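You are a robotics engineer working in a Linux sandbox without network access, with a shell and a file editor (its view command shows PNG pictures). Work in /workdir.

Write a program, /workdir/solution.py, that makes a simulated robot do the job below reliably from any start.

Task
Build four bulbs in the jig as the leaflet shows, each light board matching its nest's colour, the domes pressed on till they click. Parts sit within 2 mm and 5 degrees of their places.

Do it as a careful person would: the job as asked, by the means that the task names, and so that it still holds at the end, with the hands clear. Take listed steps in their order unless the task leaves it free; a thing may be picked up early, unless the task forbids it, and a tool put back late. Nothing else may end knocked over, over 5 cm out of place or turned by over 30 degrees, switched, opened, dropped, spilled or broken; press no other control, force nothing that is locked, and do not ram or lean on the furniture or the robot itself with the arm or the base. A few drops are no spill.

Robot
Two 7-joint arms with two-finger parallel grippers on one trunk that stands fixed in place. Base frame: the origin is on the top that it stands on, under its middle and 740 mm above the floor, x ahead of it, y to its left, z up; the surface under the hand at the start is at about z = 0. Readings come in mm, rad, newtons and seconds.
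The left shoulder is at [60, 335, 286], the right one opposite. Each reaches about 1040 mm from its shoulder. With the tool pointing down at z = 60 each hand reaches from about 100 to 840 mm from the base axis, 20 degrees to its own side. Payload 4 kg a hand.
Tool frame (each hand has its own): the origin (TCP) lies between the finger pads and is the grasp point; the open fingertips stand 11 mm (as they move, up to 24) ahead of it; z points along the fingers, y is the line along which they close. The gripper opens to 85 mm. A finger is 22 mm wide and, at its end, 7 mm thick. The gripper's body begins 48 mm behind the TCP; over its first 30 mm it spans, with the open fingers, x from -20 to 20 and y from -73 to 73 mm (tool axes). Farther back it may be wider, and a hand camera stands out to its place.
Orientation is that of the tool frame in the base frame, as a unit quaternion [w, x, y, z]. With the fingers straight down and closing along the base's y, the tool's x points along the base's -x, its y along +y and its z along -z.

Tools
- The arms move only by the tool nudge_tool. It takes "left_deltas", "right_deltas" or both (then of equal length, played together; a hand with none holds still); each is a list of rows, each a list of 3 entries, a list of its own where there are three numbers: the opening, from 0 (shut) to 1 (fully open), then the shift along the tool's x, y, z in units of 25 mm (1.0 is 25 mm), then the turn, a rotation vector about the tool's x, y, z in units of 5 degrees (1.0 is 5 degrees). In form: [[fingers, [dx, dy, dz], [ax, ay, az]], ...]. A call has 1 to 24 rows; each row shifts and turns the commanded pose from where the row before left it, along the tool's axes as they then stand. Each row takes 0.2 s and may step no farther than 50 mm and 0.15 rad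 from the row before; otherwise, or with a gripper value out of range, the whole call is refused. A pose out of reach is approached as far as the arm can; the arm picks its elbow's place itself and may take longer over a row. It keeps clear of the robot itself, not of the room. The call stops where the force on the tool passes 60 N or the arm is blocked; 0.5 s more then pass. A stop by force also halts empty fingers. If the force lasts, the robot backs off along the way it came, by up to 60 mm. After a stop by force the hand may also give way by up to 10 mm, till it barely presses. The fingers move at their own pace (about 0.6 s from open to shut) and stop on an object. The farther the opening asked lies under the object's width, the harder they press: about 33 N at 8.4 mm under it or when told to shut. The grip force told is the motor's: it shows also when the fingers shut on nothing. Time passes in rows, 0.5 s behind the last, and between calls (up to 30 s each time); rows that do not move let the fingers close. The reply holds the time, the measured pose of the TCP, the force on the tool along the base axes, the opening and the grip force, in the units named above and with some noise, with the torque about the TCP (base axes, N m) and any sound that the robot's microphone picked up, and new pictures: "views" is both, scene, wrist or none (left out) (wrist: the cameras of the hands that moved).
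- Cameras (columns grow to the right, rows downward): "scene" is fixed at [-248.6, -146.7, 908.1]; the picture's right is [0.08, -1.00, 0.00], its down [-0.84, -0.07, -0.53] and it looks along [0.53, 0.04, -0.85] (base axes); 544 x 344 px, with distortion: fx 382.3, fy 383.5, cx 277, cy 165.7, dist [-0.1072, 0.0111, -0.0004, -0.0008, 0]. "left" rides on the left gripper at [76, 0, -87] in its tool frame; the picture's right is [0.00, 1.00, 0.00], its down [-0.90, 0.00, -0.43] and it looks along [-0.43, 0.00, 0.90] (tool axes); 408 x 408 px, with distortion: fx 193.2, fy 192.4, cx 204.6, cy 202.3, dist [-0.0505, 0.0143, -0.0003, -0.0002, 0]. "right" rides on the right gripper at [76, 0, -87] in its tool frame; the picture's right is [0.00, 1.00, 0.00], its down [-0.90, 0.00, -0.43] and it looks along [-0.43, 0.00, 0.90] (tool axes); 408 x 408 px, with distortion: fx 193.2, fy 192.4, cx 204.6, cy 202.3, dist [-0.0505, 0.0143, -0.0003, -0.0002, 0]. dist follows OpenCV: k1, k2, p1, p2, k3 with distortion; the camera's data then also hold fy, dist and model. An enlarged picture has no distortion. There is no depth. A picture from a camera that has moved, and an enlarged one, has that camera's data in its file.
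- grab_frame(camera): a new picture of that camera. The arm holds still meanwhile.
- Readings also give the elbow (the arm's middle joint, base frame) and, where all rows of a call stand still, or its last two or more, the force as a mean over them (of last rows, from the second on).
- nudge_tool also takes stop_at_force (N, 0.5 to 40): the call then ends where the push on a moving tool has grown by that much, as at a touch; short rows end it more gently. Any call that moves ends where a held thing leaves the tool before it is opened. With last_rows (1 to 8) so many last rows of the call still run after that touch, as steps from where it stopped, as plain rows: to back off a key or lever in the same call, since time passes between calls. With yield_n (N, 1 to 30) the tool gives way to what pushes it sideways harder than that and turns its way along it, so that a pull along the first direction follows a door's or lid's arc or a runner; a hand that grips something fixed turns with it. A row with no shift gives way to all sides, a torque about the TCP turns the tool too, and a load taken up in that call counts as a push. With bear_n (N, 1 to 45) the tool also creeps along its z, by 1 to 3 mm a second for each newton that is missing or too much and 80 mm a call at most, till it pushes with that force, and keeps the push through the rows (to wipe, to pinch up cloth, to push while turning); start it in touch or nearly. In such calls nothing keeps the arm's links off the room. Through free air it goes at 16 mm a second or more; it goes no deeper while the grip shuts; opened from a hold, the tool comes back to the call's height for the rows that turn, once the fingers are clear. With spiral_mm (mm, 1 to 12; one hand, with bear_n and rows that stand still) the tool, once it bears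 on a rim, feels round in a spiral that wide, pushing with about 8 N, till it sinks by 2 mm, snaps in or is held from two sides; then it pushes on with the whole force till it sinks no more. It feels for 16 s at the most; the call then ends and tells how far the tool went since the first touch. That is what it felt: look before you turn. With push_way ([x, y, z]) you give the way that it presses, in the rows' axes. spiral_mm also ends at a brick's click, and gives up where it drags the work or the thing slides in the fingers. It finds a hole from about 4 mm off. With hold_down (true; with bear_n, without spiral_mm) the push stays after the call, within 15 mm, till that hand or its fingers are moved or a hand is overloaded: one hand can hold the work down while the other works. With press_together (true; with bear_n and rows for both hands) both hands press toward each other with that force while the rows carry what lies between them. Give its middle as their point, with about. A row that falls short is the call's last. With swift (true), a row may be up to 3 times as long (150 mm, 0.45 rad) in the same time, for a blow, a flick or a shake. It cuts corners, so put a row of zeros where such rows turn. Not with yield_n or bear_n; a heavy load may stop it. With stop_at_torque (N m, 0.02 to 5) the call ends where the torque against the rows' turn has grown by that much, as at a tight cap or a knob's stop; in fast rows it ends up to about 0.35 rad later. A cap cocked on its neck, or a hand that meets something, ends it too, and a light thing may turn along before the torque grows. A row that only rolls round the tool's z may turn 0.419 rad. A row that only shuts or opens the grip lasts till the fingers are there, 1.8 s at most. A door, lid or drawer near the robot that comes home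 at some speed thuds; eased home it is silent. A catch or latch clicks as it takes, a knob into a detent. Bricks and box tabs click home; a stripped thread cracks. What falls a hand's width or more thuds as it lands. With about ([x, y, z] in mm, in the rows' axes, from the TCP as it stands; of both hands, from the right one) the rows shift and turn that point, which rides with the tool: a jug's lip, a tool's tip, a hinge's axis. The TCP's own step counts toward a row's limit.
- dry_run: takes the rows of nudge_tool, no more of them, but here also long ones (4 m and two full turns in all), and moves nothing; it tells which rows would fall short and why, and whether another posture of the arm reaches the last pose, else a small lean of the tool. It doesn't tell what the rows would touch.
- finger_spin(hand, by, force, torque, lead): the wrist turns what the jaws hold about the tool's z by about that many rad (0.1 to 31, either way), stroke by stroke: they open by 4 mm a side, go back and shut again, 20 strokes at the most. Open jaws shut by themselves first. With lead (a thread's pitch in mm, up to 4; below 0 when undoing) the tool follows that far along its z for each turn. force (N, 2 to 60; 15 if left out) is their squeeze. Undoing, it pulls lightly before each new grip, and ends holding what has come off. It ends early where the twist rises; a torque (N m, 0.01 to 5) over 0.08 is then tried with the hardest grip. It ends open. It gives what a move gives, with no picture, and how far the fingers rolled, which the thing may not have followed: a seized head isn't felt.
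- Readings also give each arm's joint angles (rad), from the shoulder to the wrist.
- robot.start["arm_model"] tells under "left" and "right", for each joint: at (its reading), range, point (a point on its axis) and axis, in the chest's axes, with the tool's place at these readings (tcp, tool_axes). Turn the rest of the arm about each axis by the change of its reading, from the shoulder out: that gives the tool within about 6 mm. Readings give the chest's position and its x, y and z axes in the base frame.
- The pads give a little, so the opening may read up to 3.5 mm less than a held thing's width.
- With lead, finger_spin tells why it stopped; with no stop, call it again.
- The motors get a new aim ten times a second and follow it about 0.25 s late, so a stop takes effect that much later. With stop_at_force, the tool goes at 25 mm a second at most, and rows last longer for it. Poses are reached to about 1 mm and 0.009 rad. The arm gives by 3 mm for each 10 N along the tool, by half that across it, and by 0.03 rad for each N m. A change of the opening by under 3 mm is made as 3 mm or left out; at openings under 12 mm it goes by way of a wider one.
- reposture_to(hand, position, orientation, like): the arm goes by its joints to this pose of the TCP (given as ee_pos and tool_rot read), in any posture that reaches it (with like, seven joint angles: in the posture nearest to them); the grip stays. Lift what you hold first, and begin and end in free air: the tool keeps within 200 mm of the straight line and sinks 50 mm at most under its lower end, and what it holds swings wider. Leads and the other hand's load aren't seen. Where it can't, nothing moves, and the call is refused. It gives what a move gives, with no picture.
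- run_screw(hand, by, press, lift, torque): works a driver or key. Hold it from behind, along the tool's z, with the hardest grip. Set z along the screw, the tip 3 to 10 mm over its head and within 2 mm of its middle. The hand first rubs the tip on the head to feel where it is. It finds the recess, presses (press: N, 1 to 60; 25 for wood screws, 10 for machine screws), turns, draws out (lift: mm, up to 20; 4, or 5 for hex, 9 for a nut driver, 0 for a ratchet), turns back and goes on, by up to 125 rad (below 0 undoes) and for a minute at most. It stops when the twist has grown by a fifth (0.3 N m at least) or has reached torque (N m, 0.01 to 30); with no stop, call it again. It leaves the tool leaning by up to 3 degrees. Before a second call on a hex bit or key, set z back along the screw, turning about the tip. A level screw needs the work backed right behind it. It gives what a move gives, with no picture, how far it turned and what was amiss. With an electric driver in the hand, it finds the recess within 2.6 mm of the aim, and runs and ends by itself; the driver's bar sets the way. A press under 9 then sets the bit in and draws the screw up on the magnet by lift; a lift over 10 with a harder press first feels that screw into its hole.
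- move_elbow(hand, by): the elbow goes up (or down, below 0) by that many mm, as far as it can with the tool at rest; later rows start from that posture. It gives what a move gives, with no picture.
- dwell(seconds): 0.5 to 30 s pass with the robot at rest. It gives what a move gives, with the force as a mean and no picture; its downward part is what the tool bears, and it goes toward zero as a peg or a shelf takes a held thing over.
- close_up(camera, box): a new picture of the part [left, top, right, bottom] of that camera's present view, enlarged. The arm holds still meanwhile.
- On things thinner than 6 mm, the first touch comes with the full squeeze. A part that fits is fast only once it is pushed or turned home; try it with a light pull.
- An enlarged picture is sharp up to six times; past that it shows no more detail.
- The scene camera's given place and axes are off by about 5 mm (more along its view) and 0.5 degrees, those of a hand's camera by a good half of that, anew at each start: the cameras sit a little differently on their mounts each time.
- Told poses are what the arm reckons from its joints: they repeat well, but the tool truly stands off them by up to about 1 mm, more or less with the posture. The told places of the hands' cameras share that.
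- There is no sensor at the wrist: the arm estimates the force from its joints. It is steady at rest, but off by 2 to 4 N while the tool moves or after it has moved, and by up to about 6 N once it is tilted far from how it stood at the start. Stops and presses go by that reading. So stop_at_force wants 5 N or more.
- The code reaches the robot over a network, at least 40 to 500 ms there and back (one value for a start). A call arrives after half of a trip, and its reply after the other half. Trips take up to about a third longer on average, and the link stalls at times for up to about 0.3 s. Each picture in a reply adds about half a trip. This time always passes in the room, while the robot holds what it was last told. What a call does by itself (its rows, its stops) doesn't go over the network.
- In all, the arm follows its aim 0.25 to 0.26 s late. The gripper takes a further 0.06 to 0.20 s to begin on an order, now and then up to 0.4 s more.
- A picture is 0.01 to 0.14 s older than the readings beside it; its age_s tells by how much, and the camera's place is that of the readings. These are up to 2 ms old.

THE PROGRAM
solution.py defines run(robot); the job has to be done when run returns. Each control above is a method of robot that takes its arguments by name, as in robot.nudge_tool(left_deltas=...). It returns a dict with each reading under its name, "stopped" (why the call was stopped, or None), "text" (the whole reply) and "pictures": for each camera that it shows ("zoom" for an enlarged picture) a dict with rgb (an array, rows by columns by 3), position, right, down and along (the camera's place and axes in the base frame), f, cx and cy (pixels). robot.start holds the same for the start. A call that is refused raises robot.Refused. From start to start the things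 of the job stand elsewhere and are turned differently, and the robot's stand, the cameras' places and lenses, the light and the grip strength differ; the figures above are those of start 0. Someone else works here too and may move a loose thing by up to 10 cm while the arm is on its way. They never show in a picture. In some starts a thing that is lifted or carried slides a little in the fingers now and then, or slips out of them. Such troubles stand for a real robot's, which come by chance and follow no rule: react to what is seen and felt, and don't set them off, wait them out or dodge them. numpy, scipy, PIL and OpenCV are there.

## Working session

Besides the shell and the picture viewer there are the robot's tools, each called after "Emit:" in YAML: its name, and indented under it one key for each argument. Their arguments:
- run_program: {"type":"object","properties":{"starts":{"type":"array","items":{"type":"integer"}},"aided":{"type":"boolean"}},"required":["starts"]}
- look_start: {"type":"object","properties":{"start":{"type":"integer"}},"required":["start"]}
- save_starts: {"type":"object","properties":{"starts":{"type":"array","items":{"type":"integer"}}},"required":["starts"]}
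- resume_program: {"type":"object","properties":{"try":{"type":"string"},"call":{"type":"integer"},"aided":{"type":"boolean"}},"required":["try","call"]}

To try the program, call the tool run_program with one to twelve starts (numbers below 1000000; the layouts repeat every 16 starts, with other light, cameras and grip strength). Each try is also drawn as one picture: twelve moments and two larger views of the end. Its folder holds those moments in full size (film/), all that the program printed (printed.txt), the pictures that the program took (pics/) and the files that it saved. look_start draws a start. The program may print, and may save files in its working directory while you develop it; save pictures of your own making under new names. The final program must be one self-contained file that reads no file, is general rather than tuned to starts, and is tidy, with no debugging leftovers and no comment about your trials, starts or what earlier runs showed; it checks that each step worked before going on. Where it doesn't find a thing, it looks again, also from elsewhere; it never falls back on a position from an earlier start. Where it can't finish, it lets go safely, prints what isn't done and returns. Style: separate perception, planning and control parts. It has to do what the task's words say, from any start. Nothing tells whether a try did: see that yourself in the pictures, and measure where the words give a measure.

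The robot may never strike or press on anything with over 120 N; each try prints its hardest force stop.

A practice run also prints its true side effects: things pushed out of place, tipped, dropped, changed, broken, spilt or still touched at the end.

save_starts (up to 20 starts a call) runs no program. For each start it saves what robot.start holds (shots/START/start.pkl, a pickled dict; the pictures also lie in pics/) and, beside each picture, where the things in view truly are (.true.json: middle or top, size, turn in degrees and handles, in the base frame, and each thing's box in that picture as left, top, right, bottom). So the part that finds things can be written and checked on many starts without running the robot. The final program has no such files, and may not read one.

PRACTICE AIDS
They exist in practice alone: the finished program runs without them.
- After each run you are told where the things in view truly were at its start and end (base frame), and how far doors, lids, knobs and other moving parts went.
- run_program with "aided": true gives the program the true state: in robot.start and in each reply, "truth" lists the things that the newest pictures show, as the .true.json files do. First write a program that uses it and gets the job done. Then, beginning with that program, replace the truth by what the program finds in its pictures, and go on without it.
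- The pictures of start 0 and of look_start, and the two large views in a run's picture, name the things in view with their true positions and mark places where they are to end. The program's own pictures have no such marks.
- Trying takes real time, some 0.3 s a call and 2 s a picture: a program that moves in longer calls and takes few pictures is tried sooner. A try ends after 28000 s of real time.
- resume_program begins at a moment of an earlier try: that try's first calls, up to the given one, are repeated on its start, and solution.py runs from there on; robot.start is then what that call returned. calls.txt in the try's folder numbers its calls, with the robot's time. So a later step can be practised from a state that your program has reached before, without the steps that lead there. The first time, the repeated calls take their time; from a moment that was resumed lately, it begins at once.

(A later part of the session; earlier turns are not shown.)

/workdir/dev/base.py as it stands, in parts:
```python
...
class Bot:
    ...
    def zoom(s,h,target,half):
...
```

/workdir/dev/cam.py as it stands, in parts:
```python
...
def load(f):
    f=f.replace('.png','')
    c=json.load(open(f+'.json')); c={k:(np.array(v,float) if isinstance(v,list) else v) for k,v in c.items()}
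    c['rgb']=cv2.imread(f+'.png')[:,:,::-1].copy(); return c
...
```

```bash
cd /workdir; cat src/h_arm.py src/i_job.py
```

```text
# ======================================================================================
# Control: one arm, its gripper and its camera
# ======================================================================================

class Arm:
    """Moves one arm, and keeps the pose that it was told to take (aim) beside the measured one."""
    ROW_SHIFT, ROW_TURN, ROWS = 30.0, 0.1, 24
    TOUCH, SQUEEZE = 8.0, 8.0

    def __init__(self, robot, side, readings):
        self.robot, self.side, self.readings = robot, side, readings
        self.kinematics = Kinematics(robot.start["arm_model"][side], np.array(readings["chest position"], float))
        self.aim = self.pose
        self.opening = FULL_OPENING
        self.lens = robot.start["pictures"][side]
        self.mount = self.pose.inverse() @ camera_frame(self.lens)
        self.correction, self.tint, self.load = None, None, None
        self.rest = self.tucked()

    def reading(self, name):
        return np.array(self.readings[f"{self.side}_{name}"], float)

    @property
    def pose(self):
        return Pose(self.reading("ee_pos"), Rotation.from_quat(np.roll(self.reading("tool_rot"), -1)).as_matrix())

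    @property
    def joints(self):
        return self.reading("joint angles")

    @property
    def width(self):
        return float(self.reading("width"))

    @property
    def held(self):
        """The load where it is now, in the base frame."""
        return self.load and Part(self.load.kind, self.pose @ self.load.pose, self.load.colour)

    def tucked(self):
        """A posture with the upper arm upright and the hand drawn in, toward where it is now."""
        reach = self.pose.pos - self.kinematics.points[0]
        bearing = self.kinematics.sense * np.arctan2(reach[1], reach[0])
        return np.array([bearing, 0, 0, 0.7, 0, 1.85, np.clip(self.joints[6], -1.6, 1.6)])

    def call(self, control, **arguments):
        try:
            reply = getattr(self.robot, control)(**arguments)
        except self.robot.Refused as refusal:
            raise Setback(f"{control} was refused: {refusal}") from refusal
        self.readings.update(reply)
        return reply

    def rows_to(self, targets, step):
        rows, pose = [], self.aim
        for target in targets:
            shift = target.pos - pose.pos
            twist = Rotation.from_matrix(pose.rot.T @ target.rot).as_rotvec()
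            count = max(1, int(np.ceil(max(np.linalg.norm(shift) / step, np.linalg.norm(twist) / self.ROW_TURN))))
            for i in range(count):
                along = shift @ pose.rot @ turn(twist * i / count) / count
                rows.append([self.opening / FULL_OPENING, (along / 25).tolist(),
                             (np.degrees(twist) / count / 5).tolist()])
            pose = target
        return rows

    def glide(self, *targets, step=ROW_SHIFT, **options):
        """Moves the tool in straight lines; returns the last reply."""
        rows = self.rows_to(targets, step)
        for first in range(0, len(rows), self.ROWS):
            reply = self.call("nudge_tool", **{f"{self.side}_deltas": rows[first:first + self.ROWS]}, **options)
            if reply["stopped"]:
                self.aim = self.pose
                break
        else:
            self.aim = targets[-1]
        self.check_load()
        return reply

    def feel_to(self, *targets, step=5.0):
        """Glides until the tool touches something; returns whether it did."""
        return bool(self.glide(*targets, step=step, stop_at_force=self.TOUCH)["stopped"])

    def aim_for(self, pose):
        """The aim that brings the measured pose to this one, with the arm's present lag."""
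        now = self.pose
        return Pose(pose.pos + self.aim.pos - now.pos, pose.rot @ now.rot.T @ self.aim.rot)

    def swing(self, joints, pose=None):
        """Goes by the joints to a posture; pose is the exact tool pose wanted there."""
        pose = pose or self.kinematics.pose(joints)
        reply = self.call("reposture_to", hand=self.side, position=pose.pos.tolist(), like=joints.tolist(),
                          orientation=np.roll(Rotation.from_matrix(pose.rot).as_quat(), 1).tolist())
        arrived = not reply["stopped"] and not differ(self.pose, pose, 6, 0.06)
        self.aim = pose if arrived else self.pose
        self.check_load()
        if not arrived:
            raise Setback(f"the {self.side} arm didn't arrive: {reply['stopped']}")

    def set_opening(self, opening):
        if abs(opening - self.opening) > 0.5:
            self.opening = float(np.clip(opening, 0, FULL_OPENING))
            self.glide(self.aim)

    def grasp(self, part):
        """Shuts the fingers on a part that stands between them."""
        self.set_opening(HANDLING[part.kind].width - self.SQUEEZE)
        self.load = Part(part.kind, self.pose.inverse() @ part.pose, part.colour)
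        self.load.pose.pos[1] -= self.load.pose.apply(HANDLING[part.kind].pinch * UP)[1]
        self.check_load()

    def release(self):
        part, self.load = self.held, None
        self.set_opening(HANDLING[part.kind].width + RELEASE_GAP)
        return part

    def check_load(self):
        """The fingers' opening tells whether the load is still between them."""
        if self.load and not -4.5 < self.width - HANDLING[self.load.kind].width < 2.5:
            part, self.load = self.held, None
            raise Lost(part, f"the {part.kind} isn't in the {self.side} hand: the fingers are at {self.width:.1f} mm")

    def picture(self, box):
        reply = self.call("close_up", camera=self.side, box=[int(round(v)) for v in box])
        view = View(reply["pictures"]["zoom"], self.correction)
        view.cover = hand_cover(view, self.pose, self.width)
        return view if self.tint is None else sort_colours(view, self.tint)

    def look_at(self, point, half):
        """An enlarged picture of what lies within half mm of point."""
        local = (self.pose @ self.mount).local(point)
        size = self.lens["rgb"].shape[0]
        pixel = self.lens["f"] * local[:2] / local[2] + [self.lens["cx"], self.lens["cy"]]
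        half = np.clip(self.lens["f"] * half / local[2], size / 12, size / 2)
        pixel = np.clip(pixel, half, size - half)
        return self.picture([*(pixel - half), *(pixel + half)])


# ======================================================================================
# The job
# ======================================================================================

STEPS = ("housing", "driver", "sink", "board", "dome")
SURVEY_SPOTS, SURVEY_HEIGHT, SURVEY_YAW = ((450, -250), (630, -380), (240, -110), (170, 130)), 330.0, 0.75 * np.pi
FINGER_FREE_BOXES = ((0, 0, 228, 228), (180, 0, 408, 228))
COSTLIEST_CARRY = 7.0


class Job:
    def __init__(self, robot):
        readings = dict(robot.start)
        self.arms = [Arm(robot, side, readings) for side in ("right", "left")]
        self.bench = Bench([arm.kinematics.points[0, :2] for arm in self.arms])
        self.planner = Planner(self.bench, self.arms)

    # ---- getting about

    def park(self, arm, floor=CLUTTER_HEIGHT):
        if np.abs(arm.joints - arm.rest)[:6].max() > 0.15:
            for joints in self.planner.path(arm, np.append(arm.rest[:6], arm.joints[6]), floor):
                arm.swing(joints)

    def go(self, arm, station, floor=CLUTTER_HEIGHT):
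        """Parks the other arm, and swings this one to a station's upper pose."""
        self.park(next(other for other in self.arms if other is not arm), floor)
        try:
            path = self.planner.path(arm, station.joints, floor)
            for joints in path[:-1]:
                arm.swing(joints)
            arm.swing(path[-1], station.hover)
        except Lost:
            raise
        except Setback:
            self.planner.barred.append((arm, station.joints))
            raise

    def rise(self, arm):
        """Lifts the hand straight up, till fingers and load are clear of the things on the table."""
        spheres = np.vstack([finger_spheres(arm.opening)] + ([part_spheres(arm.load)] if arm.load else []))
        lift = self.planner.hover_height(arm.pose.pos) - arm.pose.apply(spheres[:, :3])[:, 2].min()
        if lift > 3:
            arm.glide(arm.aim.shifted(lift * UP), step=15)

    # ---- finding things

    def survey(self):
        arm, views = self.arms[0], []
        for each in self.arms:
            each.glide(each.aim.shifted(60 * UP))
        for spot in SURVEY_SPOTS:
            tool = Pose(np.array([*spot, SURVEY_HEIGHT]), tool_axes(SURVEY_YAW))
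            room = self.planner.room(arm, FULL_OPENING, floor=SURVEY_HEIGHT - 60)
            self.go(arm, min(self.planner.stations(arm, room, [tool], 0.0), key=lambda s: abs(s.joints[2])),
                    SURVEY_HEIGHT - 60)
            views += [arm.picture(box) for box in FINGER_FREE_BOXES]
        arm.tint = table_tint(views)
        find_bench([sort_colours(view, arm.tint) for view in views], self.bench)
        for each in self.arms:
            each.rest = self.planner.parking(each)
        return views

    def calibrate(self, arm):
        """Looks at the nests from several sides, to learn their places and how the camera sits."""
        middle, views, yaws = self.bench.jig.apply(30 * UP), [], []
        for distance in (250, 215, 235):
            stations = [s for s in self.planner.viewpoints(arm, middle, distance)
                        if all(angle_between(s.tool.rot[:, 1], yaw) > 1.2 for yaw in yaws)]
            self.go(arm, nearest(arm, stations))
            yaws.append(arm.pose.rot[:, 1])
            views.append(arm.look_at(middle, 130))
        along = self.bench.jig.rot[:, 0]
        arm.correction, poses, miss = calibrate(views, nest_row(*middle[:2], np.arctan2(along[1], along[0])))
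        note("calib", arm.side, arm.correction.pos, np.degrees(Rotation.from_matrix(arm.correction.rot).as_rotvec()), miss, poses[0].pos, poses[3].pos)
        return views, poses

    def prepare(self):
        right, left = self.arms
        views = self.survey()
        close_views, poses = self.calibrate(right)
        for view in views:
            view.camera = view.told @ right.correction
        find_bench(views, self.bench)
        along = poses[-1].pos - poses[0].pos
        self.bench.jig = standing(*(poses[0].pos + along / 2)[:2], 0, np.arctan2(along[1], along[0]))
        self.bench.nests = [Nest(pose, label_colour(views + close_views, self.bench.jig, k))
                            for k, pose in enumerate(poses)]
        take_stock(self.bench, views)
        note("stock", [n.colour for n in self.bench.nests], *[f"\n   {p.kind} {p.colour or ''} {p.middle} {np.degrees(p.tilt):.0f} {p.score:.2f}" for p in self.bench.parts])
        views, _ = self.calibrate(left)
        left.tint = table_tint(views + [View(left.lens)])

    def look_round(self, point, distance=330):
        """Takes stock of what lies round a point, with the arm that sees it best."""
        options = [(arm, station) for arm in self.arms for station in self.planner.viewpoints(arm, point, distance)]
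        if not options:
            raise Setback("no camera can get a sight of that spot")
        arm, station = min(options, key=lambda option: option[1].cost + travel_cost(option[0].joints, option[1].joints))
        arm.set_opening(FULL_OPENING)
        self.go(arm, station)
        take_stock(self.bench, [arm.look_at(point, distance / 2)])
        note("look round", point, [f"{p.kind} {p.middle} {np.degrees(p.tilt):.0f} {p.score:.2f}" for p in self.bench.parts if flat_distance(p.middle, point) < 200])

    # ---- one part

    def take(self, carry):
        """Looks at the part from above, grasps it where it truly is, and lifts it."""
        arm, planned = carry.arm, carry.part
        arm.set_opening(carry.opening)
        self.go(arm, carry.pick)
        view = arm.look_at(planned.middle, 75)
        take_stock(self.bench, [view])
        part = sighting_of(planned, self.bench.parts)
        if not part:
            raise Lost(planned, f"the {planned.kind} isn't where it was")
        tool = moved_with(carry.pick.tool, planned, part)
        note("  seen", part.middle - planned.middle, f"score {part.score:.2f}")
        stations = self.planner.picks(arm, part, [tool], carry.opening)
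        if differ(tool, carry.pick.tool, 15, 0.3) or not stations or stations[0].cost > carry.pick.cost + 2:
            raise Setback(f"the {part.kind} needs another grip")
        if arm.feel_to(stations[0].hover.shifted(-10 * UP), tool):
            raise Lost(part, f"the fingers met something on the way to the {part.kind}")
        self.bench.parts.remove(part)
        arm.grasp(part)
        note("  grasped", f"width {arm.width:.1f} force {arm.reading('grip_force'):.0f}", "lag", arm.pose.pos - arm.aim.pos)
        self.rise(arm)

    def sight_seat(self, arm, nest):
        """Sees the load and its seat in one picture; returns the tool pose that lets it go there."""
        way, held = HANDLING[arm.load.kind], arm.held
        view = arm.look_at(held.middle - 8 * UP, 50)
        held.pose = fit_held(view, held, arm.pose)
        arm.load.pose = arm.pose.inverse() @ held.pose
        seat = fit_seat(view, nest, hand_cover(view, arm.pose, arm.width, held))
        upright = turn_onto(held.pose.axis, UP) @ arm.pose.rot
        tool = Pose(seat.pos + way.seat * UP - upright @ arm.load.pose.pos, upright)
        return tool.shifted(drop_needed(arm.load, tool, nest.pose.pos[2] + way.clear) * UP)

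    def seat(self, arm, nest):
        """Lowers the load into its seat, and lets it go."""
        kind = arm.load.kind
        way = HANDLING[kind]
        self.go(arm, self.planner.best_place(arm, nest))
        rim = nest.pose.pos[2] + way.rim
        for _ in range(3):
            if arm.feel_to(arm.aim.shifted((rim + 14 - arm.held.pose.pos[2]) * UP)):
                raise Setback(f"the {kind} met something over its nest")
            tool = self.sight_seat(arm, nest)
            base = (tool @ arm.load.pose).pos[2]
            ready = tool.shifted(max(3, rim + 5 - base) * UP)
            arm.feel_to(arm.aim_for(ready))
            off = arm.pose.pos - ready.pos
            f0 = arm.reading("force")
            touched = arm.feel_to(arm.aim_for(ready.shifted(-2.5 * UP)), arm.aim_for(tool.shifted(-0.7 * UP)), step=2.5)
            proud = arm.pose.pos[2] - tool.pos[2]
            note("  down", "off", off, "touched", touched, "end", arm.pose.pos - tool.pos, "F", arm.reading("force") - f0)
            if proud < 0.4 * (rim - base) + 1 or not touched:
                break
        else:
            raise Setback(f"the {kind} doesn't go into its seat")
        part = arm.release()
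        part.pose = Pose(part.pose.pos * [1, 1, 0] + (nest.pose.pos[2] + way.seat) * UP, np.eye(3))
        nest.holds[kind] = part
        self.rise(arm)
        check_seated(arm.look_at(part.middle, 48), nest, kind)

    def press(self, arm, nest):
        """Presses the dome down with the shut fingertips till it clicks."""
        top = nest.holds["housing"].pose.pos + (HANDLING["dome"].seat - SNAP_TRAVEL + SHAPES["dome"].height) * UP
        arm.set_opening(0)
        station = nearest(arm, self.planner.presses(arm, nest, top))
        self.go(arm, station)
        arm.feel_to(station.tool.shifted(5 * UP))
        free = arm.reading("force")[2]
        for _ in range(16):
            reply = arm.glide(arm.aim.shifted(-2 * UP))
            if reply.get("heard") or reply["stopped"] or arm.reading("force")[2] - free > 36:
                break
        note("  press", reply.get("heard"), arm.reading("force")[2] - free, arm.pose.pos - station.tool.pos)
        self.rise(arm)

    def set_aside(self, arm, nests):
        station = self.planner.best_aside(arm, nests)
        self.go(arm, station)
        arm.feel_to(station.tool.shifted(8 * UP))
        arm.feel_to(arm.aim_for(station.tool.shifted(-0.5 * UP)), step=2.5)
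        self.bench.parts.append(arm.release())
        self.rise(arm)

    # ---- the steps

    def open_nests(self, kind):
        return [nest for nest in self.bench.nests if len(nest.holds) == STEPS.index(kind)]

    def next_carry(self, kind):
        nests = self.open_nests(kind)
        parts = []
        for colour in {nest.colour for nest in nests} if kind == "board" else [None]:
            wanted = [nest for nest in nests if colour in (None, nest.colour)]
            parts += [(p, wanted) for p in self.bench.parts if (p.kind, p.colour) == (kind, colour)][:len(wanted)]
        options = [self.planner.carries(part, wanted) for part, wanted in parts]
        options = [carries for carries in options if carries and carries[0].cost < COSTLIEST_CARRY]
        if options:
            return max(options, key=lambda carries: carries[-1].cost - carries[0].cost - 3 * len(carries))[0]
        for part, _ in parts:
            for carry in self.planner.carries(part, [None]):
                return carry
        return None

    def step(self, kind):
        for _ in range(12):
            if not self.open_nests(kind):
                return
            try:
                carry = self.next_carry(kind)
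                if not carry:
                    note("NO CARRY", kind)
                    return
                arm = carry.arm
                note(kind, carry.part.middle, arm.side, carry.nest and self.bench.nests.index(carry.nest), f"cost {carry.cost:.1f} lean {np.degrees(angle_between(carry.pick.tool.axis, -UP)):.0f}")
                self.take(carry)
                if carry.nest:
                    self.seat(arm, carry.nest)
                    if kind == "dome":
                        self.press(arm, carry.nest)
                else:
                    self.set_aside(arm, self.open_nests(kind))
            except Setback as setback:
                note("SETBACK", setback)
                self.recover(setback)

    def recover(self, setback):
        try:
            for arm in self.arms:
                if not arm.load and arm.opening < arm.width:
                    arm.set_opening(arm.width + 10)
                self.rise(arm)
                if arm.load:
                    self.set_aside(arm, self.open_nests(arm.load.kind))
            if isinstance(setback, Lost):
                self.look_round(setback.part.middle * [1, 1, 0])
        except Setback as another:
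            note("SETBACK in recovery", another)


def run(robot):
    job = Job(robot)
    DEV["job"] = job
    job.prepare()
    for kind in STEPS:
        job.step(kind)
    for arm in job.arms:
        job.park(arm)
    note("end", [list(nest.holds) for nest in job.bench.nests])
```

```bash
cd /workdir; cat dev/z_dev.py dev/rp.py dev/pm.py dev/stats.py dev/t_plan.py dev/util.py dev/data.py dev/truth.py dev/t_parts.py dev/t_bench.py; ls /tmp/*.pkl; nproc; free -m; df -h /workdir | tail -1
```

```text
DEV = {}
np.set_printoptions(precision=1, suppress=True, linewidth=200)
import time as _time
_T0 = _time.time()


def note(*a):
    job = DEV.get("job")
    line = f"{job.arms[0].readings['clock']:.0f} " + " ".join(str(x) for x in a) if job else ""
    with open("log.txt", "a") as f:
        f.write(line + "\n")
    if job and ("SETBACK" in line or "NO CARRY" in line or a[0] == "end"):
        print(line, f"[real {_time.time() - _T0:.0f}]")


import pickle as _pickle
_picture = Arm.picture
_count = [0]


def _logged_picture(self, box):
    view = _picture(self, box)
    _count[0] += 1
    pack = lambda p: p and (p.pos.copy(), p.rot.copy())
    part = lambda p: p and (p.kind, pack(p.pose), p.colour, p.score)
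    b = DEV["job"].bench
    with open("views.pkl", "ab") as f:
        _pickle.dump(dict(n=_count[0], clock=self.readings["clock"], side=self.side, tool=pack(self.pose), width=self.width,
                          correction=pack(self.correction), tint=self.tint, load=part(self.load), told=pack(view.told),
                          parts=[part(p) for p in b.parts], top=b.top,
                          fixed={n: pack(getattr(b, n)) for n in ("leaflet", "wall", "jig", "tray")},
                          nests=[(pack(n.pose), n.colour, [part(p) for p in n.holds.values()]) for n in b.nests]), f)
    note(f"  pic {_count[0]}")
    return view


Arm.picture = _logged_picture
exec(open('/workdir/dev/util.py').read())
def recs(run):
    d=glob.glob(f'/workdir/runs/{run.split("_")[0]}_start{run.split("_")[1]}')[0]; out=[]
    fs=sorted(glob.glob(d+'/pics/*zoom.png'))
    with open(d+'/views.pkl','rb') as f:
        while True:
            try: r=pickle.load(f)
            except EOFError: break
            if r['n']<=len(fs): r['file']=fs[r['n']-1]; out.append(r)
    log=open(d+'/log.txt').read().split('\n')
    for r in out:
        i=[k for k,l in enumerate(log) if l.endswith(f'  pic {r["n"]}')][0]; r['next']=log[i+1]; r['prev']=log[i-1]
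    return out
def P_(p): return p and Pose(*p)
def Pt(p): return p and Part(p[0],P_(p[1]),p[2],p[3])
def scene(r):
    v=View(load(r['file']),P_(r['correction'])); tool=P_(r['tool']); v.cover=hand_cover(v,tool,r['width'])
    if r['tint'] is not None: sort_colours(v,r['tint'])
    b=Bench([(60,335),(60,-335)],top=r['top'],**{n:P_(p) for n,p in r['fixed'].items()})
    b.parts=[Pt(p) for p in r['parts']]; b.nests=[Nest(P_(p),c,{h[0]:Pt(h) for h in hs}) for p,c,hs in r['nests']]
    return v,b,tool,Pt(r['load'])
import sys,cv2,numpy as np,glob
# usage: pm.py cols size run:pic ...
cols,size=int(sys.argv[1]),int(sys.argv[2]); ims=[]; run=None
for a in sys.argv[3:]:
    if ':' in a: run,a=a.split(':')
    d=glob.glob(f'/workdir/runs/{run.split("_")[0]}_start{run.split("_")[1]}')[0]
    f=sorted(glob.glob(d+'/pics/*zoom.png'))[int(a)-1]
    im=cv2.resize(cv2.imread(f),(size,size),interpolation=cv2.INTER_AREA); im=(255*(im/255.)**0.75).astype(np.uint8)
    cv2.putText(im,f'{run}:{a}',(3,14),0,0.45,(0,255,255),1); ims.append(im)
W=np.zeros((size*((len(ims)+cols-1)//cols),size*cols,3),np.uint8)
for k,i in enumerate(ims): W[k//cols*size:(k//cols+1)*size,k%cols*size:(k%cols+1)*size]=i
cv2.imwrite('/tmp/m.png',W)
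import sys,glob,re,numpy as np,collections
rows=collections.defaultdict(list)
num=lambda s:[float(x) for x in re.findall(r'-?\d+\.\d*',s)]
for d in sorted(sum([glob.glob(f'/workdir/runs/{a}*') for a in sys.argv[1:]],[])):
    kind=None
    for l in open(d+'/log.txt'):
        w=l.split()
        if len(w)>2 and w[1] in('housing','driver','sink','board','dome') and w[0].isdigit(): kind=w[1]
        if len(w)>2 and w[1]=='pic': pic=w[2]
        if len(w)>2 and w[1] in('held','placed','seat','grasped','press'):
            v=num(l); rows[kind,w[1]].append(v); odd=False
            if w[1]=='held': odd=np.hypot(v[0]+.7,v[1])>1.6 or v[4]<0.4
            if w[1]=='placed': odd=np.hypot(v[0],v[1])>1.9+(kind=='driver') or v[5]<(0.25 if kind=='driver' else .38)
            if w[1]=='seat': odd=np.hypot(v[0],v[1])>1.6 or v[3]<.28
            if odd: print(d[14:],pic,kind,l.strip()[:130])
        if len(w)>2 and w[1]=='down' and 'True' in l and kind!='dome': print(d[14:],pic,kind,l.strip())
np.set_printoptions(precision=2,suppress=True,linewidth=200)
for k,v in sorted(rows.items()):
    if k[1] in('held','placed') or k[1]=='press':
        n=min(map(len,v)); v=np.array([x[:n] for x in v]); sel={'held':[0,1,4,5,7,8,9],'placed':[5,8,9,10,11],'press':[0,1,2,3]}[k[1]]
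        print(k,len(v),np.median(v,0)[sel],v.std(0)[sel])
exec(open('/workdir/dev/util.py').read())
B=pickle.load(open('/tmp/bench.pkl','rb')); P={k:o for k,o,t in pickle.load(open('/tmp/parts.pkl','rb'))}
class Rb: pass
def setup(k):
    rb=Rb(); rb.start=pickle.load(open(f'/workdir/shots/{k%16}/start.pkl','rb'))
    rd=dict(rb.start); arms=[Arm(rb,s,rd) for s in('right','left')]
    b=Bench([a.kinematics.points[0][:2] for a in arms],**{n:Pose(*v) for n,v in B[k].items()})
    b.top=pickle.load(open('/tmp/top.pkl','rb'))[k]
    parts=[Part(kind,Pose(pos,rot),col,s) for _,kind,col,pos,rot,s in P[k]]
    b.parts=[p for kind in HANDLING for p in [q for q in parts if q.kind==kind and not (q.kind=='driver' and q.lying and q.score<0.3) and not(k==30 and q.kind=='housing' and q.lying and q.middle[0]<50 and q.middle[1]<-180)][:4]]
    b.nests=[Nest(n,c) for n,c in zip(nest_row(*b.jig.pos[:2],np.arctan2(b.jig.rot[1,0],b.jig.rot[0,0])),['orange']*2+['blue']*2)]
    for a in arms: rd[a.side+'_joint angles']=a.rest
    return rd,arms,b,Planner(b,arms)
def lean(p): return int(round(np.degrees(np.arccos(-p.rot[2,2]))*np.sign(p.rot[2,0])))
def job(k):
    rd,arms,b,pl=setup(k); out=[]; T=time.time(); tp=0
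    for kind in HANDLING:
        moved=0
        while todo:=[n for n in b.nests if kind not in n.holds]:
            opts=[(p,pl.carries(p,[n for n in todo if p.colour in(None,n.colour)])) for p in b.parts if p.kind==kind]
            ok=[c for p,c in opts if c and c[0].cost<7]
            if not ok and moved<3: ok=[c for p,_ in opts if (c:=pl.carries(p,[None]))]; moved+=1
            if not ok:
                out.append(f'  FAIL {kind} {[p.middle.round() for p,c in opts]}')
                for n in todo: n.holds[kind]=Part(kind,n.pose.shifted(HANDLING[kind].seat*UP))
                break
            c=max(ok,key=lambda cs:cs[-1].cost-cs[0].cost-3*len(cs))[0]
            a=c.arm; hops=[]; t=time.time()
            load=Part(kind,c.pick.tool.inverse()@c.part.pose)
            place=min(pl.places(a,load,c.nest,[c.part]),key=lambda s:s.cost+travel_cost(c.pick.joints,s.joints))
            try:
                for o in arms:
                    if o is not a and np.abs(o.joints-o.rest).max()>0.01: goal=o.rest; m=o; hops.append(len(pl.path(o,o.rest))); rd[o.side+'_joint angles']=o.rest
                a.opening=c.opening; a.load=None; goal=c.pick.joints; m=a
                hops.append(len(pl.path(a,c.pick.joints))); rd[a.side+'_joint angles']=c.pick.joints
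                a.opening=HANDLING[kind].width; a.load=load; b.parts.remove(c.part); goal=place.joints
                hops.append(len(pl.path(a,place.joints)))
            except Setback as e:
                room=pl.room(m,m.opening,parked=False,floor=62.,load=m.load); q=np.linspace(m.joints,goal,12)
                hops.append(f'{e} {m.joints} {goal} links {room.for_links(q)} hand {room.for_hand(*m.kinematics.forward(q)[:2])}')
                for o in arms: rd[o.side+'_joint angles']=o.rest
            tp+=time.time()-t
            if c.part in b.parts: b.parts.remove(c.part)
            rd[a.side+'_joint angles']=place.joints; a.load=None
            if c.nest: c.nest.holds[kind]=Part(kind,c.nest.pose.shifted(HANDLING[kind].seat*UP))
            else:
                q=place.tool@load.pose; b.parts.append(Part(kind,q,c.part.colour))
            if c.cost-0.05*(27 if kind=='driver' else 0)>3 or not c.nest or any(isinstance(h,str) or h>4 for h in hops):
                out.append(f'  {kind}{int(np.degrees(c.part.tilt))} {c.part.middle[:2].round()} {a.side[0]} {b.nests.index(c.nest) if c.nest else b.parts[-1].middle.round()} cost {c.pick.cost:.1f}+{place.cost:.1f} lean {lean(c.pick.tool)},{lean(place.tool)} gap {c.opening-HANDLING[kind].width} hops {hops}')
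    return f'{k} {time.time()-T:.0f}s path {tp:.0f}s\n'+'\n'.join(out)
if __name__=='__main__':
    import multiprocessing as mp
    with mp.Pool(2) as Q:
        for r in Q.imap(job,[int(a) for a in sys.argv[1:]] or list(B)): print(r,flush=True)
import sys,glob,json,pickle,time
sys.path.insert(0,'/workdir/dev')
for _f in sorted(glob.glob('/workdir/src/*.py')): exec(compile(open(_f).read(),_f,'exec'))
from cam import load
np.set_printoptions(precision=2,suppress=True,linewidth=160)
def draw(view,items,gamma=0.7,s=2,hidden=None):
    im=cv2.resize((255*(view.rgb/255.)**gamma).astype(np.uint8),None,fx=s,fy=s,interpolation=cv2.INTER_CUBIC)
    for shape,pose in items:
        o=outline_in(view,shape,pose,hidden,max(1.5,3/view.scale_at(pose.pos)))
        for u,v in o.pixels: cv2.circle(im,(int((u+.5)*s),int((v+.5)*s)),1 if s>1 else 0,(255,0,0),-1)
    return im
def show(ims,cols,out='/tmp/m.png'):
    h=max(i.shape[0] for i in ims); w=max(i.shape[1] for i in ims)
    W=np.zeros((h*((len(ims)+cols-1)//cols),w*cols,3),np.uint8)
    for k,i in enumerate(ims): W[(k//cols)*h:(k//cols)*h+i.shape[0],(k%cols)*w:(k%cols)*w+i.shape[1]]=i
    cv2.imwrite(out,W[:,:,::-1])
def note(*a): print(*a)
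import glob
from truth import layout
SETS={}
for d in sorted(glob.glob('/workdir/runs/00[789]_start*')):
    SETS[int(d.split('start')[-1])]=sorted(glob.glob(d+'/pics/*zoom.png'))[:8]
SETS=dict(sorted(SETS.items(),key=lambda kv:kv[0]%16))
import pickle,glob,json,numpy as np
def things(t):
    if t is None: return []
    if isinstance(t,dict):
        if 'things' in t: return t['things']
        return [x for v in t.values() for x in things(v)]
    return [x for v in t for x in ([v] if isinstance(v,dict) and 'name' in v else things(v))]
def layout(n):
    n%=16; all_=[]
    for f in glob.glob(f'/workdir/shots/{n}/pics/*.true.json'): all_+=things(json.load(open(f)))
    for f in glob.glob(f'/workdir/runs/00[89]_start{n+16}/truth.pkl'): all_+=things(pickle.load(open(f,'rb')))
    out=[]
    for t in all_:
        if not any(o['name']==t['name'] and np.linalg.norm(np.subtract(o['centre'],t['centre']))<8 for o in out): out.append(t)
    return out
if __name__=='__main__':
    import collections
    for n in range(16):
        L=layout(n); print(n,dict(collections.Counter(t['name'].split()[-1] for t in L)))
    for n in (0,1,2,5,15):
        for t in layout(n):
            if t['name'].split()[-1] not in('housing','driver','sink','board','dome'): print(n,{k:v for k,v in t.items() if k!='box'})
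exec(open('/workdir/dev/util.py').read())
from data import *
B=pickle.load(open('/tmp/bench.pkl','rb'))
def job(k):
    views=[View(load(f)) for f in SETS[k]]
    tint=table_tint(views)
    b=Bench([(60,335),(60,-335)],**{n:Pose(*v) for n,v in B[k].items()})
    out=[]; t=time.time()
    for v in views: sort_colours(v,tint)
    take_stock(b,views)
    out=[(0,p.kind,p.colour,p.pose.pos,p.pose.rot,p.score) for p in b.parts]
    return k,out,time.time()-t
if __name__=='__main__':
    import multiprocessing as mp
    cv2.setNumThreads(1)
    with mp.Pool(2) as P: R=P.map(job,[int(a) for a in sys.argv[1:]] or list(SETS))
    pickle.dump(R,open('/tmp/parts.pkl','wb'))
    for k,out,t in R:
        T=layout(k); hits={i:[] for i in range(len(T))}; fp=[]; domes=[]
        for j,kind,col,pos,rot,s in out:
            p=Part(kind,Pose(pos,rot),col,s)
            m=[i for i,x in enumerate(T) if kind in x['name'] and (col or '') in x['name'] and flat_distance(p.middle,np.array(x['centre']))<14 and abs(np.degrees(p.tilt)-x['tilt'])<15]
            if kind=='dome' and p.tilt<0.1 and not any('dome' not in x['name'] and flat_distance(p.middle,np.array(x['centre']))<30 for x in T):
                for d in domes:
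                    if flat_distance(d[0],pos)<14: d[1]=max(d[1],s); break
                else: domes.append([pos,s])
            elif m: hits[m[0]].append(s)
            else: fp.append(f"{j}:{kind}{int(np.degrees(p.tilt))}{p.middle[:2].round().astype(int)}{s:.2f}")
        low=[(T[i]['name'].split()[-1],T[i]['centre'][:2],round(max(h+[0]),2)) for i,h in hits.items() if max(h+[0])<0.33 and 'dome' not in T[i]['name']]
        print(k,f'{t:.0f}s low',low,'domes',[round(d[1],2) for d in domes],'FP',fp)
exec(open('/workdir/dev/util.py').read())
from data import *
def xya(p): return np.array([*p.pos[:2],np.degrees(np.arctan2(p.rot[1,0],p.rot[0,0]))]).round(0) if p else None
B={}
for k in SETS:
    views=[View(load(f)) for f in SETS[k]]
    t=time.time(); tint=table_tint(views)
    for v in views: sort_colours(v,tint)
    b=Bench([]); find_bench(views,b); B[k]=b
    print(k,round(tint,2),'leaf',xya(b.leaflet),'wall',b.wall and (round(-b.wall.local(np.zeros(3))[1]),int(xya(b.wall)[2])),'jig',xya(b.jig),'tray',xya(b.tray),np.round([(b.top.sum(1)/1.414).min(),((b.top[:,0]-b.top[:,1])/1.414).min(),((b.top[:,0]-b.top[:,1])/1.414).max()]),''.join(str(label_colour(views,b.jig,i))[0] for i in range(4)) if b.jig else '',round(time.time()-t,1))
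pickle.dump({k:{n:(getattr(b,n).pos,getattr(b,n).rot) for n in('leaflet','wall','jig','tray')} for k,b in B.items()},open('/tmp/bench.pkl','wb'))
pickle.dump({k:b.top for k,b in B.items()},open('/tmp/top.pkl','wb'))
/tmp/bench.pkl
/tmp/parts.pkl
/tmp/top.pkl
2
               total        used        free      shared  buff/cache   available
Mem:            3984         345        3561          13         297        3638
Swap:              0           0           0
/dev/vda        252G  1.8G   80G   3% /
```

View /workdir/start0/pics/000_scene.png

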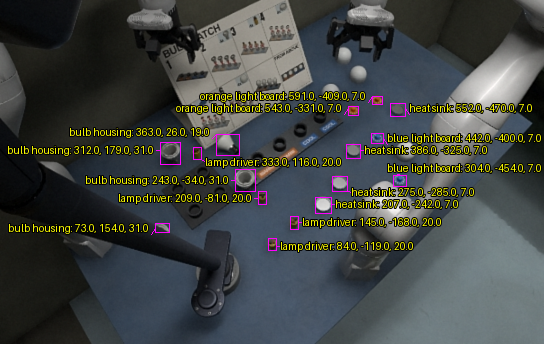

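```bash
cd /workdir; sed -i 's/^    kind=None$/    kind=pic=None/' dev/stats.py; python3 dev/stats.py 014 015
```

```text
014_start34 None housing 162   held [-3.3 -0.4  0.7] tilt 0.0 sup 0.57; [-3.6 -0.4  0.3] tilt -0.5 sup 0.63;
015_start32 19 housing 150   held [-3.1 -0.2 -0. ] tilt 0.0 sup 0.39; [-3.8 -0.2 -1. ] tilt -1.0 sup 0.44;
015_start32 22 housing 178   held [-2.3  0.5  0. ] tilt 0.0 sup 0.46; [-1.1  0.6 -0.8] tilt 0.7 sup 0.55;
015_start32 26 housing 265   held [-4.2  0.4  4.7] tilt 0.0 sup 0.16; [-4.1  0.5  5.6] tilt 1.6 sup 0.19;
015_start32 27 housing 273   placed [-1.4  1.3  0. ] tilt [0. 0.] sup 0.30; [-1.6  0.4  0.6] tilt [ 1.7 -1.5] sup 0.43;
015_start32 32 driver 373   held [-0.4 -0.1  0. ] tilt 0.0 sup 0.38; [ 0.6 -0.1 -2.4] tilt -1.9 sup 0.62;
015_start32 40 driver 462   held [-1.7  0.   0.4] tilt 0.0 sup 0.36; [-1.8 -0.   3.4] tilt 3.0 sup 0.53;
015_start32 40 driver 462   seat [ 1.2 -2.3  0. ] sup 0.38 n 221
015_start32 43 sink 487   seat [-1.6 -0.2  0. ] sup 0.55 n 214
015_start32 61 board 663   held [0.9 0.3 0. ] tilt 0.0 sup 0.40; [-0.6  0.2  2. ] tilt -0.8 sup 0.49;
015_start33 18 housing 130   held [-2.9  1.1  0. ] tilt 0.0 sup 0.43; [-3.1  1.1 -0.7] tilt -0.6 sup 0.45;
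015_start33 21 housing 161   held [-2.2  0.6  1. ] tilt 0.0 sup 0.50; [-2.2  0.7  0.3] tilt -0.4 sup 0.53;
015_start33 25 housing 252   held [-5.5  1.1  4. ] tilt 0.0 sup 0.24; [-4.8  0.9  1.4] tilt -1.4 sup 0.29;
015_start36 23 housing 243   held [-3.  -0.2 -0. ] tilt 0.0 sup 0.38; [-2.3 -0.2 -1.5] tilt -0.2 sup 0.47;
015_start36 34 driver 562   held [-1.3  0.1  0. ] tilt 0.0 sup 0.39; [-2.4  0.2  1.9] tilt -0.4 sup 0.54;
015_start36 64 board 874   held [ 0.4 -0.3 -0.1] tilt 0.0 sup 0.33; [-1.2  0.   2. ] tilt -2.3 sup 0.51;
015_start37 19 housing 160   held [-3.   0.5  0. ] tilt 0.0 sup 0.55; [-2.9  0.5 -0.4] tilt -0.1 sup 0.59;
015_start37 28 driver 254   held [-2.6  0.2  0.6] tilt 0.0 sup 0.46; [-1.6  0.3  1.7] tilt 2.9 sup 0.68;
015_start37 34 driver 310   held [-0.7 -0.1 -0. ] tilt 0.0 sup 0.38; [-2.5  0.   2.6] tilt -0.4 sup 0.67;
015_start37 46 board 458   held [-1.  -0.1  0.2] tilt 0.0 sup 0.39; [-2.8  0.1  3. ] tilt -0.5 sup 0.61;
015_start37 46 board 458   seat [ 1.6 -0.1  0. ] sup 0.45 n 243
015_start40 19 housing 165   held [-2.4  0.7  0.5] tilt 0.0 sup 0.65; [-2.8  0.7  0.1] tilt -0.5 sup 0.65;
015_start40 25 housing 228   held [-3.1  0.6  0.7] tilt 0.0 sup 0.62; [-3.5  0.6  0.4] tilt -0.4 sup 0.67;
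015_start40 31 driver 302   held [-2.1  0.6  0.5] tilt 0.0 sup 0.39; [-3.   0.9  5.7] tilt 4.1 sup 0.72;
015_start40 35 driver 338   placed [-1.1  0.7  0. ] tilt [0. 0.] sup 0.22; [-1.5  0.6 -0.3] tilt [0. 1.] sup 0.21;
015_start41 16 housing 120   held [-2.2  0.8 -0. ] tilt 0.0 sup 0.54; [-2.8  0.8 -0.1] tilt -0.6 sup 0.57;
015_start41 29 driver 272   placed [0.8 3.1 0. ] tilt [0. 0.] sup 0.40; [0.9 3.4 0.7] tilt [0.2 0. ] sup 0.40;
015_start41 31 driver 309   seat [-1.1  1.4  0. ] sup 0.76 n 278
015_start41 37 driver 425   seat [-0.9  2.2  0. ] sup 0.66 n 387
015_start41 40 sink 449   seat [-0.8  2.   0. ] sup 0.53 n 199
015_start43 19 housing 232   held [ 1.3 -0.   0.9] tilt 0.0 sup 0.66; [-0.1  0.1  2.6] tilt -0.6 sup 0.90;
015_start43 19 housing 232   seat [0. 0. 0.] sup 0.00 n 0
015_start43 34 driver 441   seat [-1.6 -1.5  0. ] sup 0.64 n 322
015_start43 45 sink 573   seat [-2.4 -0.9  0. ] sup 0.53 n 196
015_start45 16 housing 115   seat [-1.3 -1.9  0. ] sup 0.84 n 199
015_start45 17 housing 122   placed [-1.5 -1.4  0. ] tilt [0. 0.] sup 0.71; [-1.7 -1.5 -0.3] tilt [-0.   0.2] sup 0.72;
015_start45 19 housing 152   held [-1.5  1.1  0. ] tilt 0.0 sup 0.26; [-0.1  0.7 -3.5] tilt -0.7 sup 0.36;
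015_start45 22 housing 182   held [-1.8  1.2 -0. ] tilt 0.0 sup 0.24; [-2.   1.3 -0.4] tilt -0.5 sup 0.27;
015_start45 25 housing 221   seat [-1.2 -2.2  0. ] sup 0.83 n 202
015_start45 28 driver 268   held [-0.3  0.6 -0. ] tilt 0.0 sup 0.37; [0.5 0.5 0.3] tilt 1.7 sup 0.60;
015_start45 28 driver 268   seat [0.7 1.8 0. ] sup 0.64 n 329
015_start45 35 driver 357   placed [ 1.  -2.3  0. ] tilt [0. 0.] sup 0.17; [ 1.  -2.   0.2] tilt [-0.2 -0.1] sup 0.18;
015_start45 37 driver 409   seat [1.4 1.9 0. ] sup 0.66 n 350
015_start45 40 sink 434   seat [1.2 2.  0. ] sup 0.66 n 267
015_start45 49 sink 521   seat [0.6 1.5 0. ] sup 0.61 n 240
015_start45 55 board 572   held [ 0.7 -1.2 -0. ] tilt 0.0 sup 0.49; [-1.4 -1.1  2.4] tilt -0.8 sup 0.61;
015_start45 55 board 572   seat [1.3 1.9 0. ] sup 0.54 n 253
015_start45 61 board 628   seat [0.8 1.4 0. ] sup 0.44 n 203
015_start45 64 dome 656   seat [1.2 1.7 0. ] sup 0.43 n 68
015_start47 19 housing 136   held [-0.  -0.2 -0. ] tilt 0.0 sup 0.38; [-0.2 -0.2 -1.3] tilt -0.7 sup 0.38;
('board', 'held') 28 [-0.05 -0.15  0.55 -1.    2.    0.    0.65] [0.62 0.48 0.09 0.73 1.39 1.46 0.1 ]
('board', 'placed') 28 [ 0.56 -1.6   0.4   0.1   0.65] [0.06 1.22 0.95 1.35 0.09]
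('dome', 'held') 29 [-0.4   0.2   0.56 -1.2   1.3  -1.8   0.62] [0.53 0.53 0.05 1.18 1.8  1.78 0.12]
('dome', 'placed') 28 [0.73 0.   0.5  1.05 0.79] [0.13 0.88 2.63 3.19 0.05]
('dome', 'press') 28 [19.45  2.4   1.2   0.1 ] [1.64 0.51 0.53 0.27]
('driver', 'held') 34 [-0.65  0.2   0.49 -1.1   0.9  -0.75  0.62] [0.71 0.51 0.09 1.04 1.92 1.78 0.07]
('driver', 'placed') 34 [ 0.41 -0.3   0.   -0.15  0.45] [0.1  1.91 1.2  0.89 0.11]
('housing', 'held') 39 [-2.    0.5   0.51 -2.   -0.1  -0.3   0.55] [1.28 0.52 0.12 1.46 1.32 0.76 0.12]
('housing', 'placed') 39 [0.68 0.   0.   0.   0.71] [0.1  0.4  0.51 0.6  0.08]
('sink', 'held') 31 [-0.4   0.2   0.67 -0.4  -0.9  -1.5   0.79] [0.55 0.37 0.07 0.57 0.7  0.43 0.07]
('sink', 'placed') 31 [0.82 0.1  0.   0.1  0.83] [0.07 0.26 0.17 0.24 0.07]
```

```bash
cd /workdir; grep -v "  pic" runs/015_start41/log.txt | sed -n '1,400p' | grep -n -A40 "board \[" | tail -60 | cut -c1-200
```

```text
113-564   seat [-0.6  0.4  0. ] sup 0.39 n 176
114-566   down off [ 0.1 -0.3 -0.3] touched False end [ 0.2 -0.4 -0.4] F [ 0.5 -0.7  0.5]
115-568   placed [ 0.3 -0.1  0. ] tilt [0. 0.] sup 0.54; [ 0.3 -0.   0.1] tilt [ 0.6 -1.7] sup 0.57;
116:568 board [ 591.8 -288.8    6.7] right 0 cost 0.3 lean 0
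117-573   seen [-1.2 -0.   0. ] score 0.75
118-580   grasped width 14.0 force 25 lag [-0.1  0.5 -1. ]
119-585 SETBACK the board isn't in the right hand: the fingers are at 5.2 mm
120:588 look round [351.4 -65.1   0. ] ['board [432.5  -9.9   6.7] 0 0.50']
121:588 board [432.5  -9.9   6.7] right 0 cost 0.4 lean 0
122-593   seen [-2.1 -1.9  0. ] score 0.40
123-600 SETBACK the fingers met something on the way to the board
124:605 look round [430.4 -11.9   0. ] ['board [430.6 -12.2   6.7] 0 0.53']
125:605 board [430.6 -12.2   6.7] right 0 cost 0.3 lean 0
126-612   seen [-3.3  0.2  0. ] score 0.39
127-620 SETBACK the fingers met something on the way to the board
128:626 look round [427.3 -12.    0. ] ['board [428.1 -12.3   6.7] 0 0.53']
129:626 board [428.1 -12.3   6.7] right 0 cost 0.1 lean 0
130-630   seen [-0.9 -0.1  0. ] score 0.39
131-637 SETBACK the fingers met something on the way to the board
132:643 look round [427.2 -12.4   0. ] ['board [427.9 -12.3   6.7] 0 0.52']
133:643 board [427.9 -12.3   6.7] right 0 cost 0.1 lean 0
134-647   seen [-0.5 -0.   0. ] score 0.40
135-654 SETBACK the fingers met something on the way to the board
136:659 look round [427.3 -12.3   0. ] ['board [428.1 -12.2   6.7] 0 0.51']
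137:659 board [428.1 -12.2   6.7] right 0 cost 0.1 lean 0
138-663   seen [-0.9 -0.   0. ] score 0.39
139-670 SETBACK the fingers met something on the way to the board
140:677 look round [427.2 -12.2   0. ] ['board [427.8 -12.4   6.7] 0 0.53']
141:677 board [427.8 -12.4   6.7] right 0 cost 0.1 lean 0
142-681   seen [-0.4  0.6  0. ] score 0.40
143-688 SETBACK the fingers met something on the way to the board
144:694 look round [427.4 -11.7   0. ] ['board [428.  -12.2   6.7] 0 0.52']
145:694 board [428.  -12.2   6.7] right 0 cost 0.1 lean 0
146-698   seen [-0.9 -0.1  0. ] score 0.39
147-705 SETBACK the fingers met something on the way to the board
148:711 look round [427.1 -12.3   0. ] ['board [427.8 -12.5   6.7] 0 0.53']
149:711 board [427.8 -12.5   6.7] right 0 cost 0.1 lean 0
150-715   seen [-0.6  0.7  0. ] score 0.40
151-722 SETBACK the fingers met something on the way to the board
152:728 look round [427.2 -11.8   0. ] ['board [427.9 -12.4   6.7] 0 0.54']
153:728 board [427.9 -12.4   6.7] right 0 cost 0.1 lean 0
154-732   seen [-0.9  1.   0. ] score 0.39
155-740 SETBACK the fingers met something on the way to the board
156:747 look round [427.1 -11.4   0. ] ['board [427.8 -12.2   6.7] 0 0.53']
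157:747 board [427.8 -12.2   6.7] right 0 cost 0.1 lean 0
158-751   seen [-0.6  0.5  0. ] score 0.40
159-758 SETBACK the fingers met something on the way to the board
160:765 look round [427.3 -11.6   0. ] ['board [428.4 -12.    6.7] 0 0.53']
161-765 dome [ 699.4 -438.5   22.2] right 1 cost 0.4 lean 0
162-770 SETBACK the dome isn't where it was
163:776 look round [ 699.4 -438.5    0. ] ['dome [ 627.8 -466.1   22.2] 0 0.85', 'board [ 579.9 -421.     6.7] 0 0.68', 'board [ 759.7 -323.     6.7] 0 0.54', 'dome [ 705.4 -242.7   22.2] 0 0.36']
164-776 dome [ 483.4 -357.9   22.2] right 1 cost 0.4 lean 0
165-782   seen [-0.5  0.5  0. ] score 0.80
166-790   grasped width 52.7 force 20 lag [-0.3 -0.3 -1.2]
167-797   held [-0.1  0.3  0. ] tilt 0.0 sup 0.60; [-0.2  0.3  0.1] tilt -0.1 sup 0.60;
168-797   seat [-0.6  0.4  0. ] sup 0.48 n 79
169-800   down off [ 0.2 -0.3 -0.6] touched False end [0.7 0.4 2.1] F [ 1.2 -0.5  6.1]
170-803   placed [0.2 0.8 0. ] tilt [0. 0.] sup 0.73; [-0.   0.3 -0.4] tilt [0.8 2.5] sup 0.79;
171-813   press snap 19.400000000000002 [ 2.4  0.9 -0.1]
172-820 end [['housing', 'driver', 'sink'], ['housing', 'driver', 'sink', 'board', 'dome'], ['housing', 'driver', 'sink'], ['housing', 'driver', 'sink']]
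```

```bash
cd /workdir; for s in 35 46 38 47 36 43 33 37; do echo "== $s"; grep -a -v "^$" runs/015_start$s/printed.txt | tail -7 | cut -c1-330; done; python3 -c "
from PIL import Image; import glob
print(Image.open(sorted(glob.glob('runs/015_start32/pics/*zoom.png'))[0]).size, Image.open(sorted(glob.glob('runs/015_start32/pics/*zoom.png'))[30]).size)
import pickle,numpy as np
np.set_printoptions(precision=2,suppress=True,linewidth=200)
for k in range(16):
    s=pickle.load(open(f'shots/{k}/start.pkl','rb')); print(k,np.array(s['left_joint angles']),np.array(s['right_joint angles']),np.array(s['left_ee_pos']).round(),np.array(s['right_ee_pos']).round())
print(s['arm_model']['left']['range'])
"; head -3 runs/015_start35/calls.txt | cut -c1-300
```

```text
== 35
            SURVEY_HEIGHT - 60)
            ^^^^^^^^^^^^^^^^^^^
  File "solution.py", line 1546, in go
    path = self.planner.path(arm, station.joints, floor)
  File "solution.py", line 1345, in path
    raise Setback(f"no clear path for the {arm.side} arm")
<run_path>.Setback: no clear path for the right arm
== 46
            SURVEY_HEIGHT - 60)
            ^^^^^^^^^^^^^^^^^^^
  File "solution.py", line 1546, in go
    path = self.planner.path(arm, station.joints, floor)
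  File "solution.py", line 1345, in path
    raise Setback(f"no clear path for the {arm.side} arm")
<run_path>.Setback: no clear path for the right arm
== 38
    ~~~~~~~~~^^^^^^^^^^^^^^^^^^^^^^^^^^^^^^^^^^^^^^^^^^^^^^^^^^^^^^^^^^^^^^^
  File "solution.py", line 1539, in park
    for joints in self.planner.path(arm, np.append(arm.rest[:6], arm.joints[6]), floor):
                  ~~~~~~~~~~~~~~~~~^^^^^^^^^^^^^^^^^^^^^^^^^^^^^^^^^^^^^^^^^^^^^^^^^^^^
  File "solution.py", line 1345, in path
    raise Setback(f"no clear path for the {arm.side} arm")
<run_path>.Setback: no clear path for the left arm
== 47
    ~~~~~~~~^^^^^
  File "solution.py", line 1539, in park
    for joints in self.planner.path(arm, np.append(arm.rest[:6], arm.joints[6]), floor):
                  ~~~~~~~~~~~~~~~~~^^^^^^^^^^^^^^^^^^^^^^^^^^^^^^^^^^^^^^^^^^^^^^^^^^^^
  File "solution.py", line 1345, in path
    raise Setback(f"no clear path for the {arm.side} arm")
<run_path>.Setback: no clear path for the left arm
== 36
165 SETBACK no clear path for the right arm [real 224]
357 SETBACK reposture_to was refused: it found no way there; nothing moved [real 504]
1061 end [['housing', 'driver', 'sink', 'board', 'dome'], ['housing', 'driver', 'sink', 'board', 'dome'], ['housing', 'driver', 'sink', 'board', 'dome'], ['housing', 'driver', 'sink', 'board', 'dome']] [real 2121]
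== 43
144 SETBACK no clear path for the right arm [real 187]
164 SETBACK no clear path for the left arm [real 212]
248 SETBACK no clear path for the right arm [real 331]
501 SETBACK the sink isn't in the right hand: the fingers are at 31.9 mm [real 1405]
976 end [['housing', 'driver', 'sink', 'board', 'dome'], ['housing', 'driver', 'sink', 'board', 'dome'], ['housing', 'driver', 'sink', 'board', 'dome'], ['housing', 'driver', 'sink', 'board', 'dome']] [real 2049]
== 33
272 SETBACK the housing isn't where it was [real 410]
297 SETBACK the housing isn't where it was [real 440]
312 SETBACK the housing isn't where it was [real 457]
330 SETBACK the housing isn't where it was [real 485]
344 SETBACK the housing isn't where it was [real 503]
359 SETBACK the housing isn't where it was [real 524]
374 SETBACK the housing isn't where it was [real 543]
== 37
318 NO CARRY driver [real 395]
680 end [['housing', 'driver', 'sink', 'board', 'dome'], ['housing', 'driver', 'sink', 'board', 'dome'], ['housing', 'driver', 'sink', 'board', 'dome'], ['housing']] [real 1632]
(408, 408) (408, 408)
0 [-0.05  0.36 -0.68  1.61  0.23  1.26  2.47] [-0.74  0.67 -1.49  1.59  0.67  1.5   2.36] [434. 152. 277.] [ 462. -287.  293.]
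1 [ 0.38  0.45 -0.35  1.38  0.15  1.33  2.42] [ 0.6   0.5   1.26  1.41 -0.47  1.56 -2.52] [456.  60. 282.] [ 496. -399.  338.]
2 [-0.    0.33 -0.61  1.56  0.19  1.31  2.51] [-0.4   0.31 -1.01  1.59  0.27  1.39  2.5 ] [434. 152. 296.] [ 416. -197.  322.]
3 [ 0.52  0.68 -0.14  0.74  0.09  1.72  2.53] [ 0.55  0.43  1.13  1.66 -0.41  1.31 -2.49] [543.  20. 352.] [ 464. -422.  272.]
4 [ 0.08  0.41 -0.59  1.58  0.24  1.22  2.42] [-0.55  0.58 -1.07  1.51  0.51  1.36  2.59] [444. 122. 257.] [ 506. -288.  270.]
5 [-0.09  0.28 -0.68  1.45  0.18  1.47  2.55] [-0.53  0.3  -1.13  1.55  0.27  1.46  2.52] [429. 166. 350.] [ 409. -211.  348.]
6 [ 0.37  0.46 -0.34  1.41  0.15  1.3   2.42] [ 1.91 -0.55  1.13  1.78  0.5   1.61  2.32] [456.  61. 274.] [ 350. -298.  352.]
7 [ 0.33  0.48 -0.43  1.42  0.2   1.29  2.37] [-0.94  0.63 -1.59  1.63  0.63  1.54  2.45] [456.  59. 265.] [ 433. -328.  315.]
8 [-0.08  0.33 -0.67  1.64  0.21  1.25  2.51] [-0.64  0.67 -1.37  1.6   0.66  1.42  2.35] [429. 165. 277.] [ 474. -266.  267.]
9 [-0.15  0.29 -0.71  1.61  0.19  1.31  2.56] [-0.18  0.33 -0.8   1.6   0.24  1.32  2.5 ] [422. 181. 301.] [ 426. -173.  300.]
10 [ 0.42  0.23 -0.33  1.54  0.07  1.38  2.39] [ 0.43  0.62  1.12  1.43 -0.56  1.44 -2.45] [368.  80. 329.] [ 534. -428.  269.]
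11 [ 0.28  0.45 -0.46  1.4   0.2   1.33  2.39] [-0.5   0.28 -1.07  1.57  0.25  1.44  2.55] [454.  71. 284.] [ 408. -212.  342.]
12 [ 0.21  0.62 -0.54  1.1   0.3   1.5   2.46] [ 0.69  0.5   1.16  1.58 -0.47  1.37 -2.62] [536.  85. 302.] [ 496. -353.  276.]
13 [ 0.94  0.45  0.08  1.19 -0.04  1.5   2.28] [-0.3   0.34  0.41  1.55 -0.14  1.28 -2.41] [372. -56. 334.] [ 421. -575.  282.]
14 [ 0.59  0.74 -0.11  0.83  0.07  1.57  2.48] [-0.2   0.34  0.51  1.59 -0.17  1.26 -2.4 ] [543. -24. 286.] [ 426. -562.  273.]
15 [ 0.4   0.21 -0.34  1.51  0.07  1.43  2.4 ] [ 2.08 -0.53  1.26  1.71  0.5   1.6   2.3 ] [366.  87. 345.] [ 374. -268.  355.]
[[-3.05433, 3.05433], [-2.19911, 2.19911], [-3.05433, 3.05433], [0.03491, 2.53073], [-3.05433, 3.05433], [-2.04204, 2.04204], [-3.05433, 3.05433]]
1 1.0 s nudge_tool
2 2.1 s nudge_tool
3 4.0 s reposture_to
```

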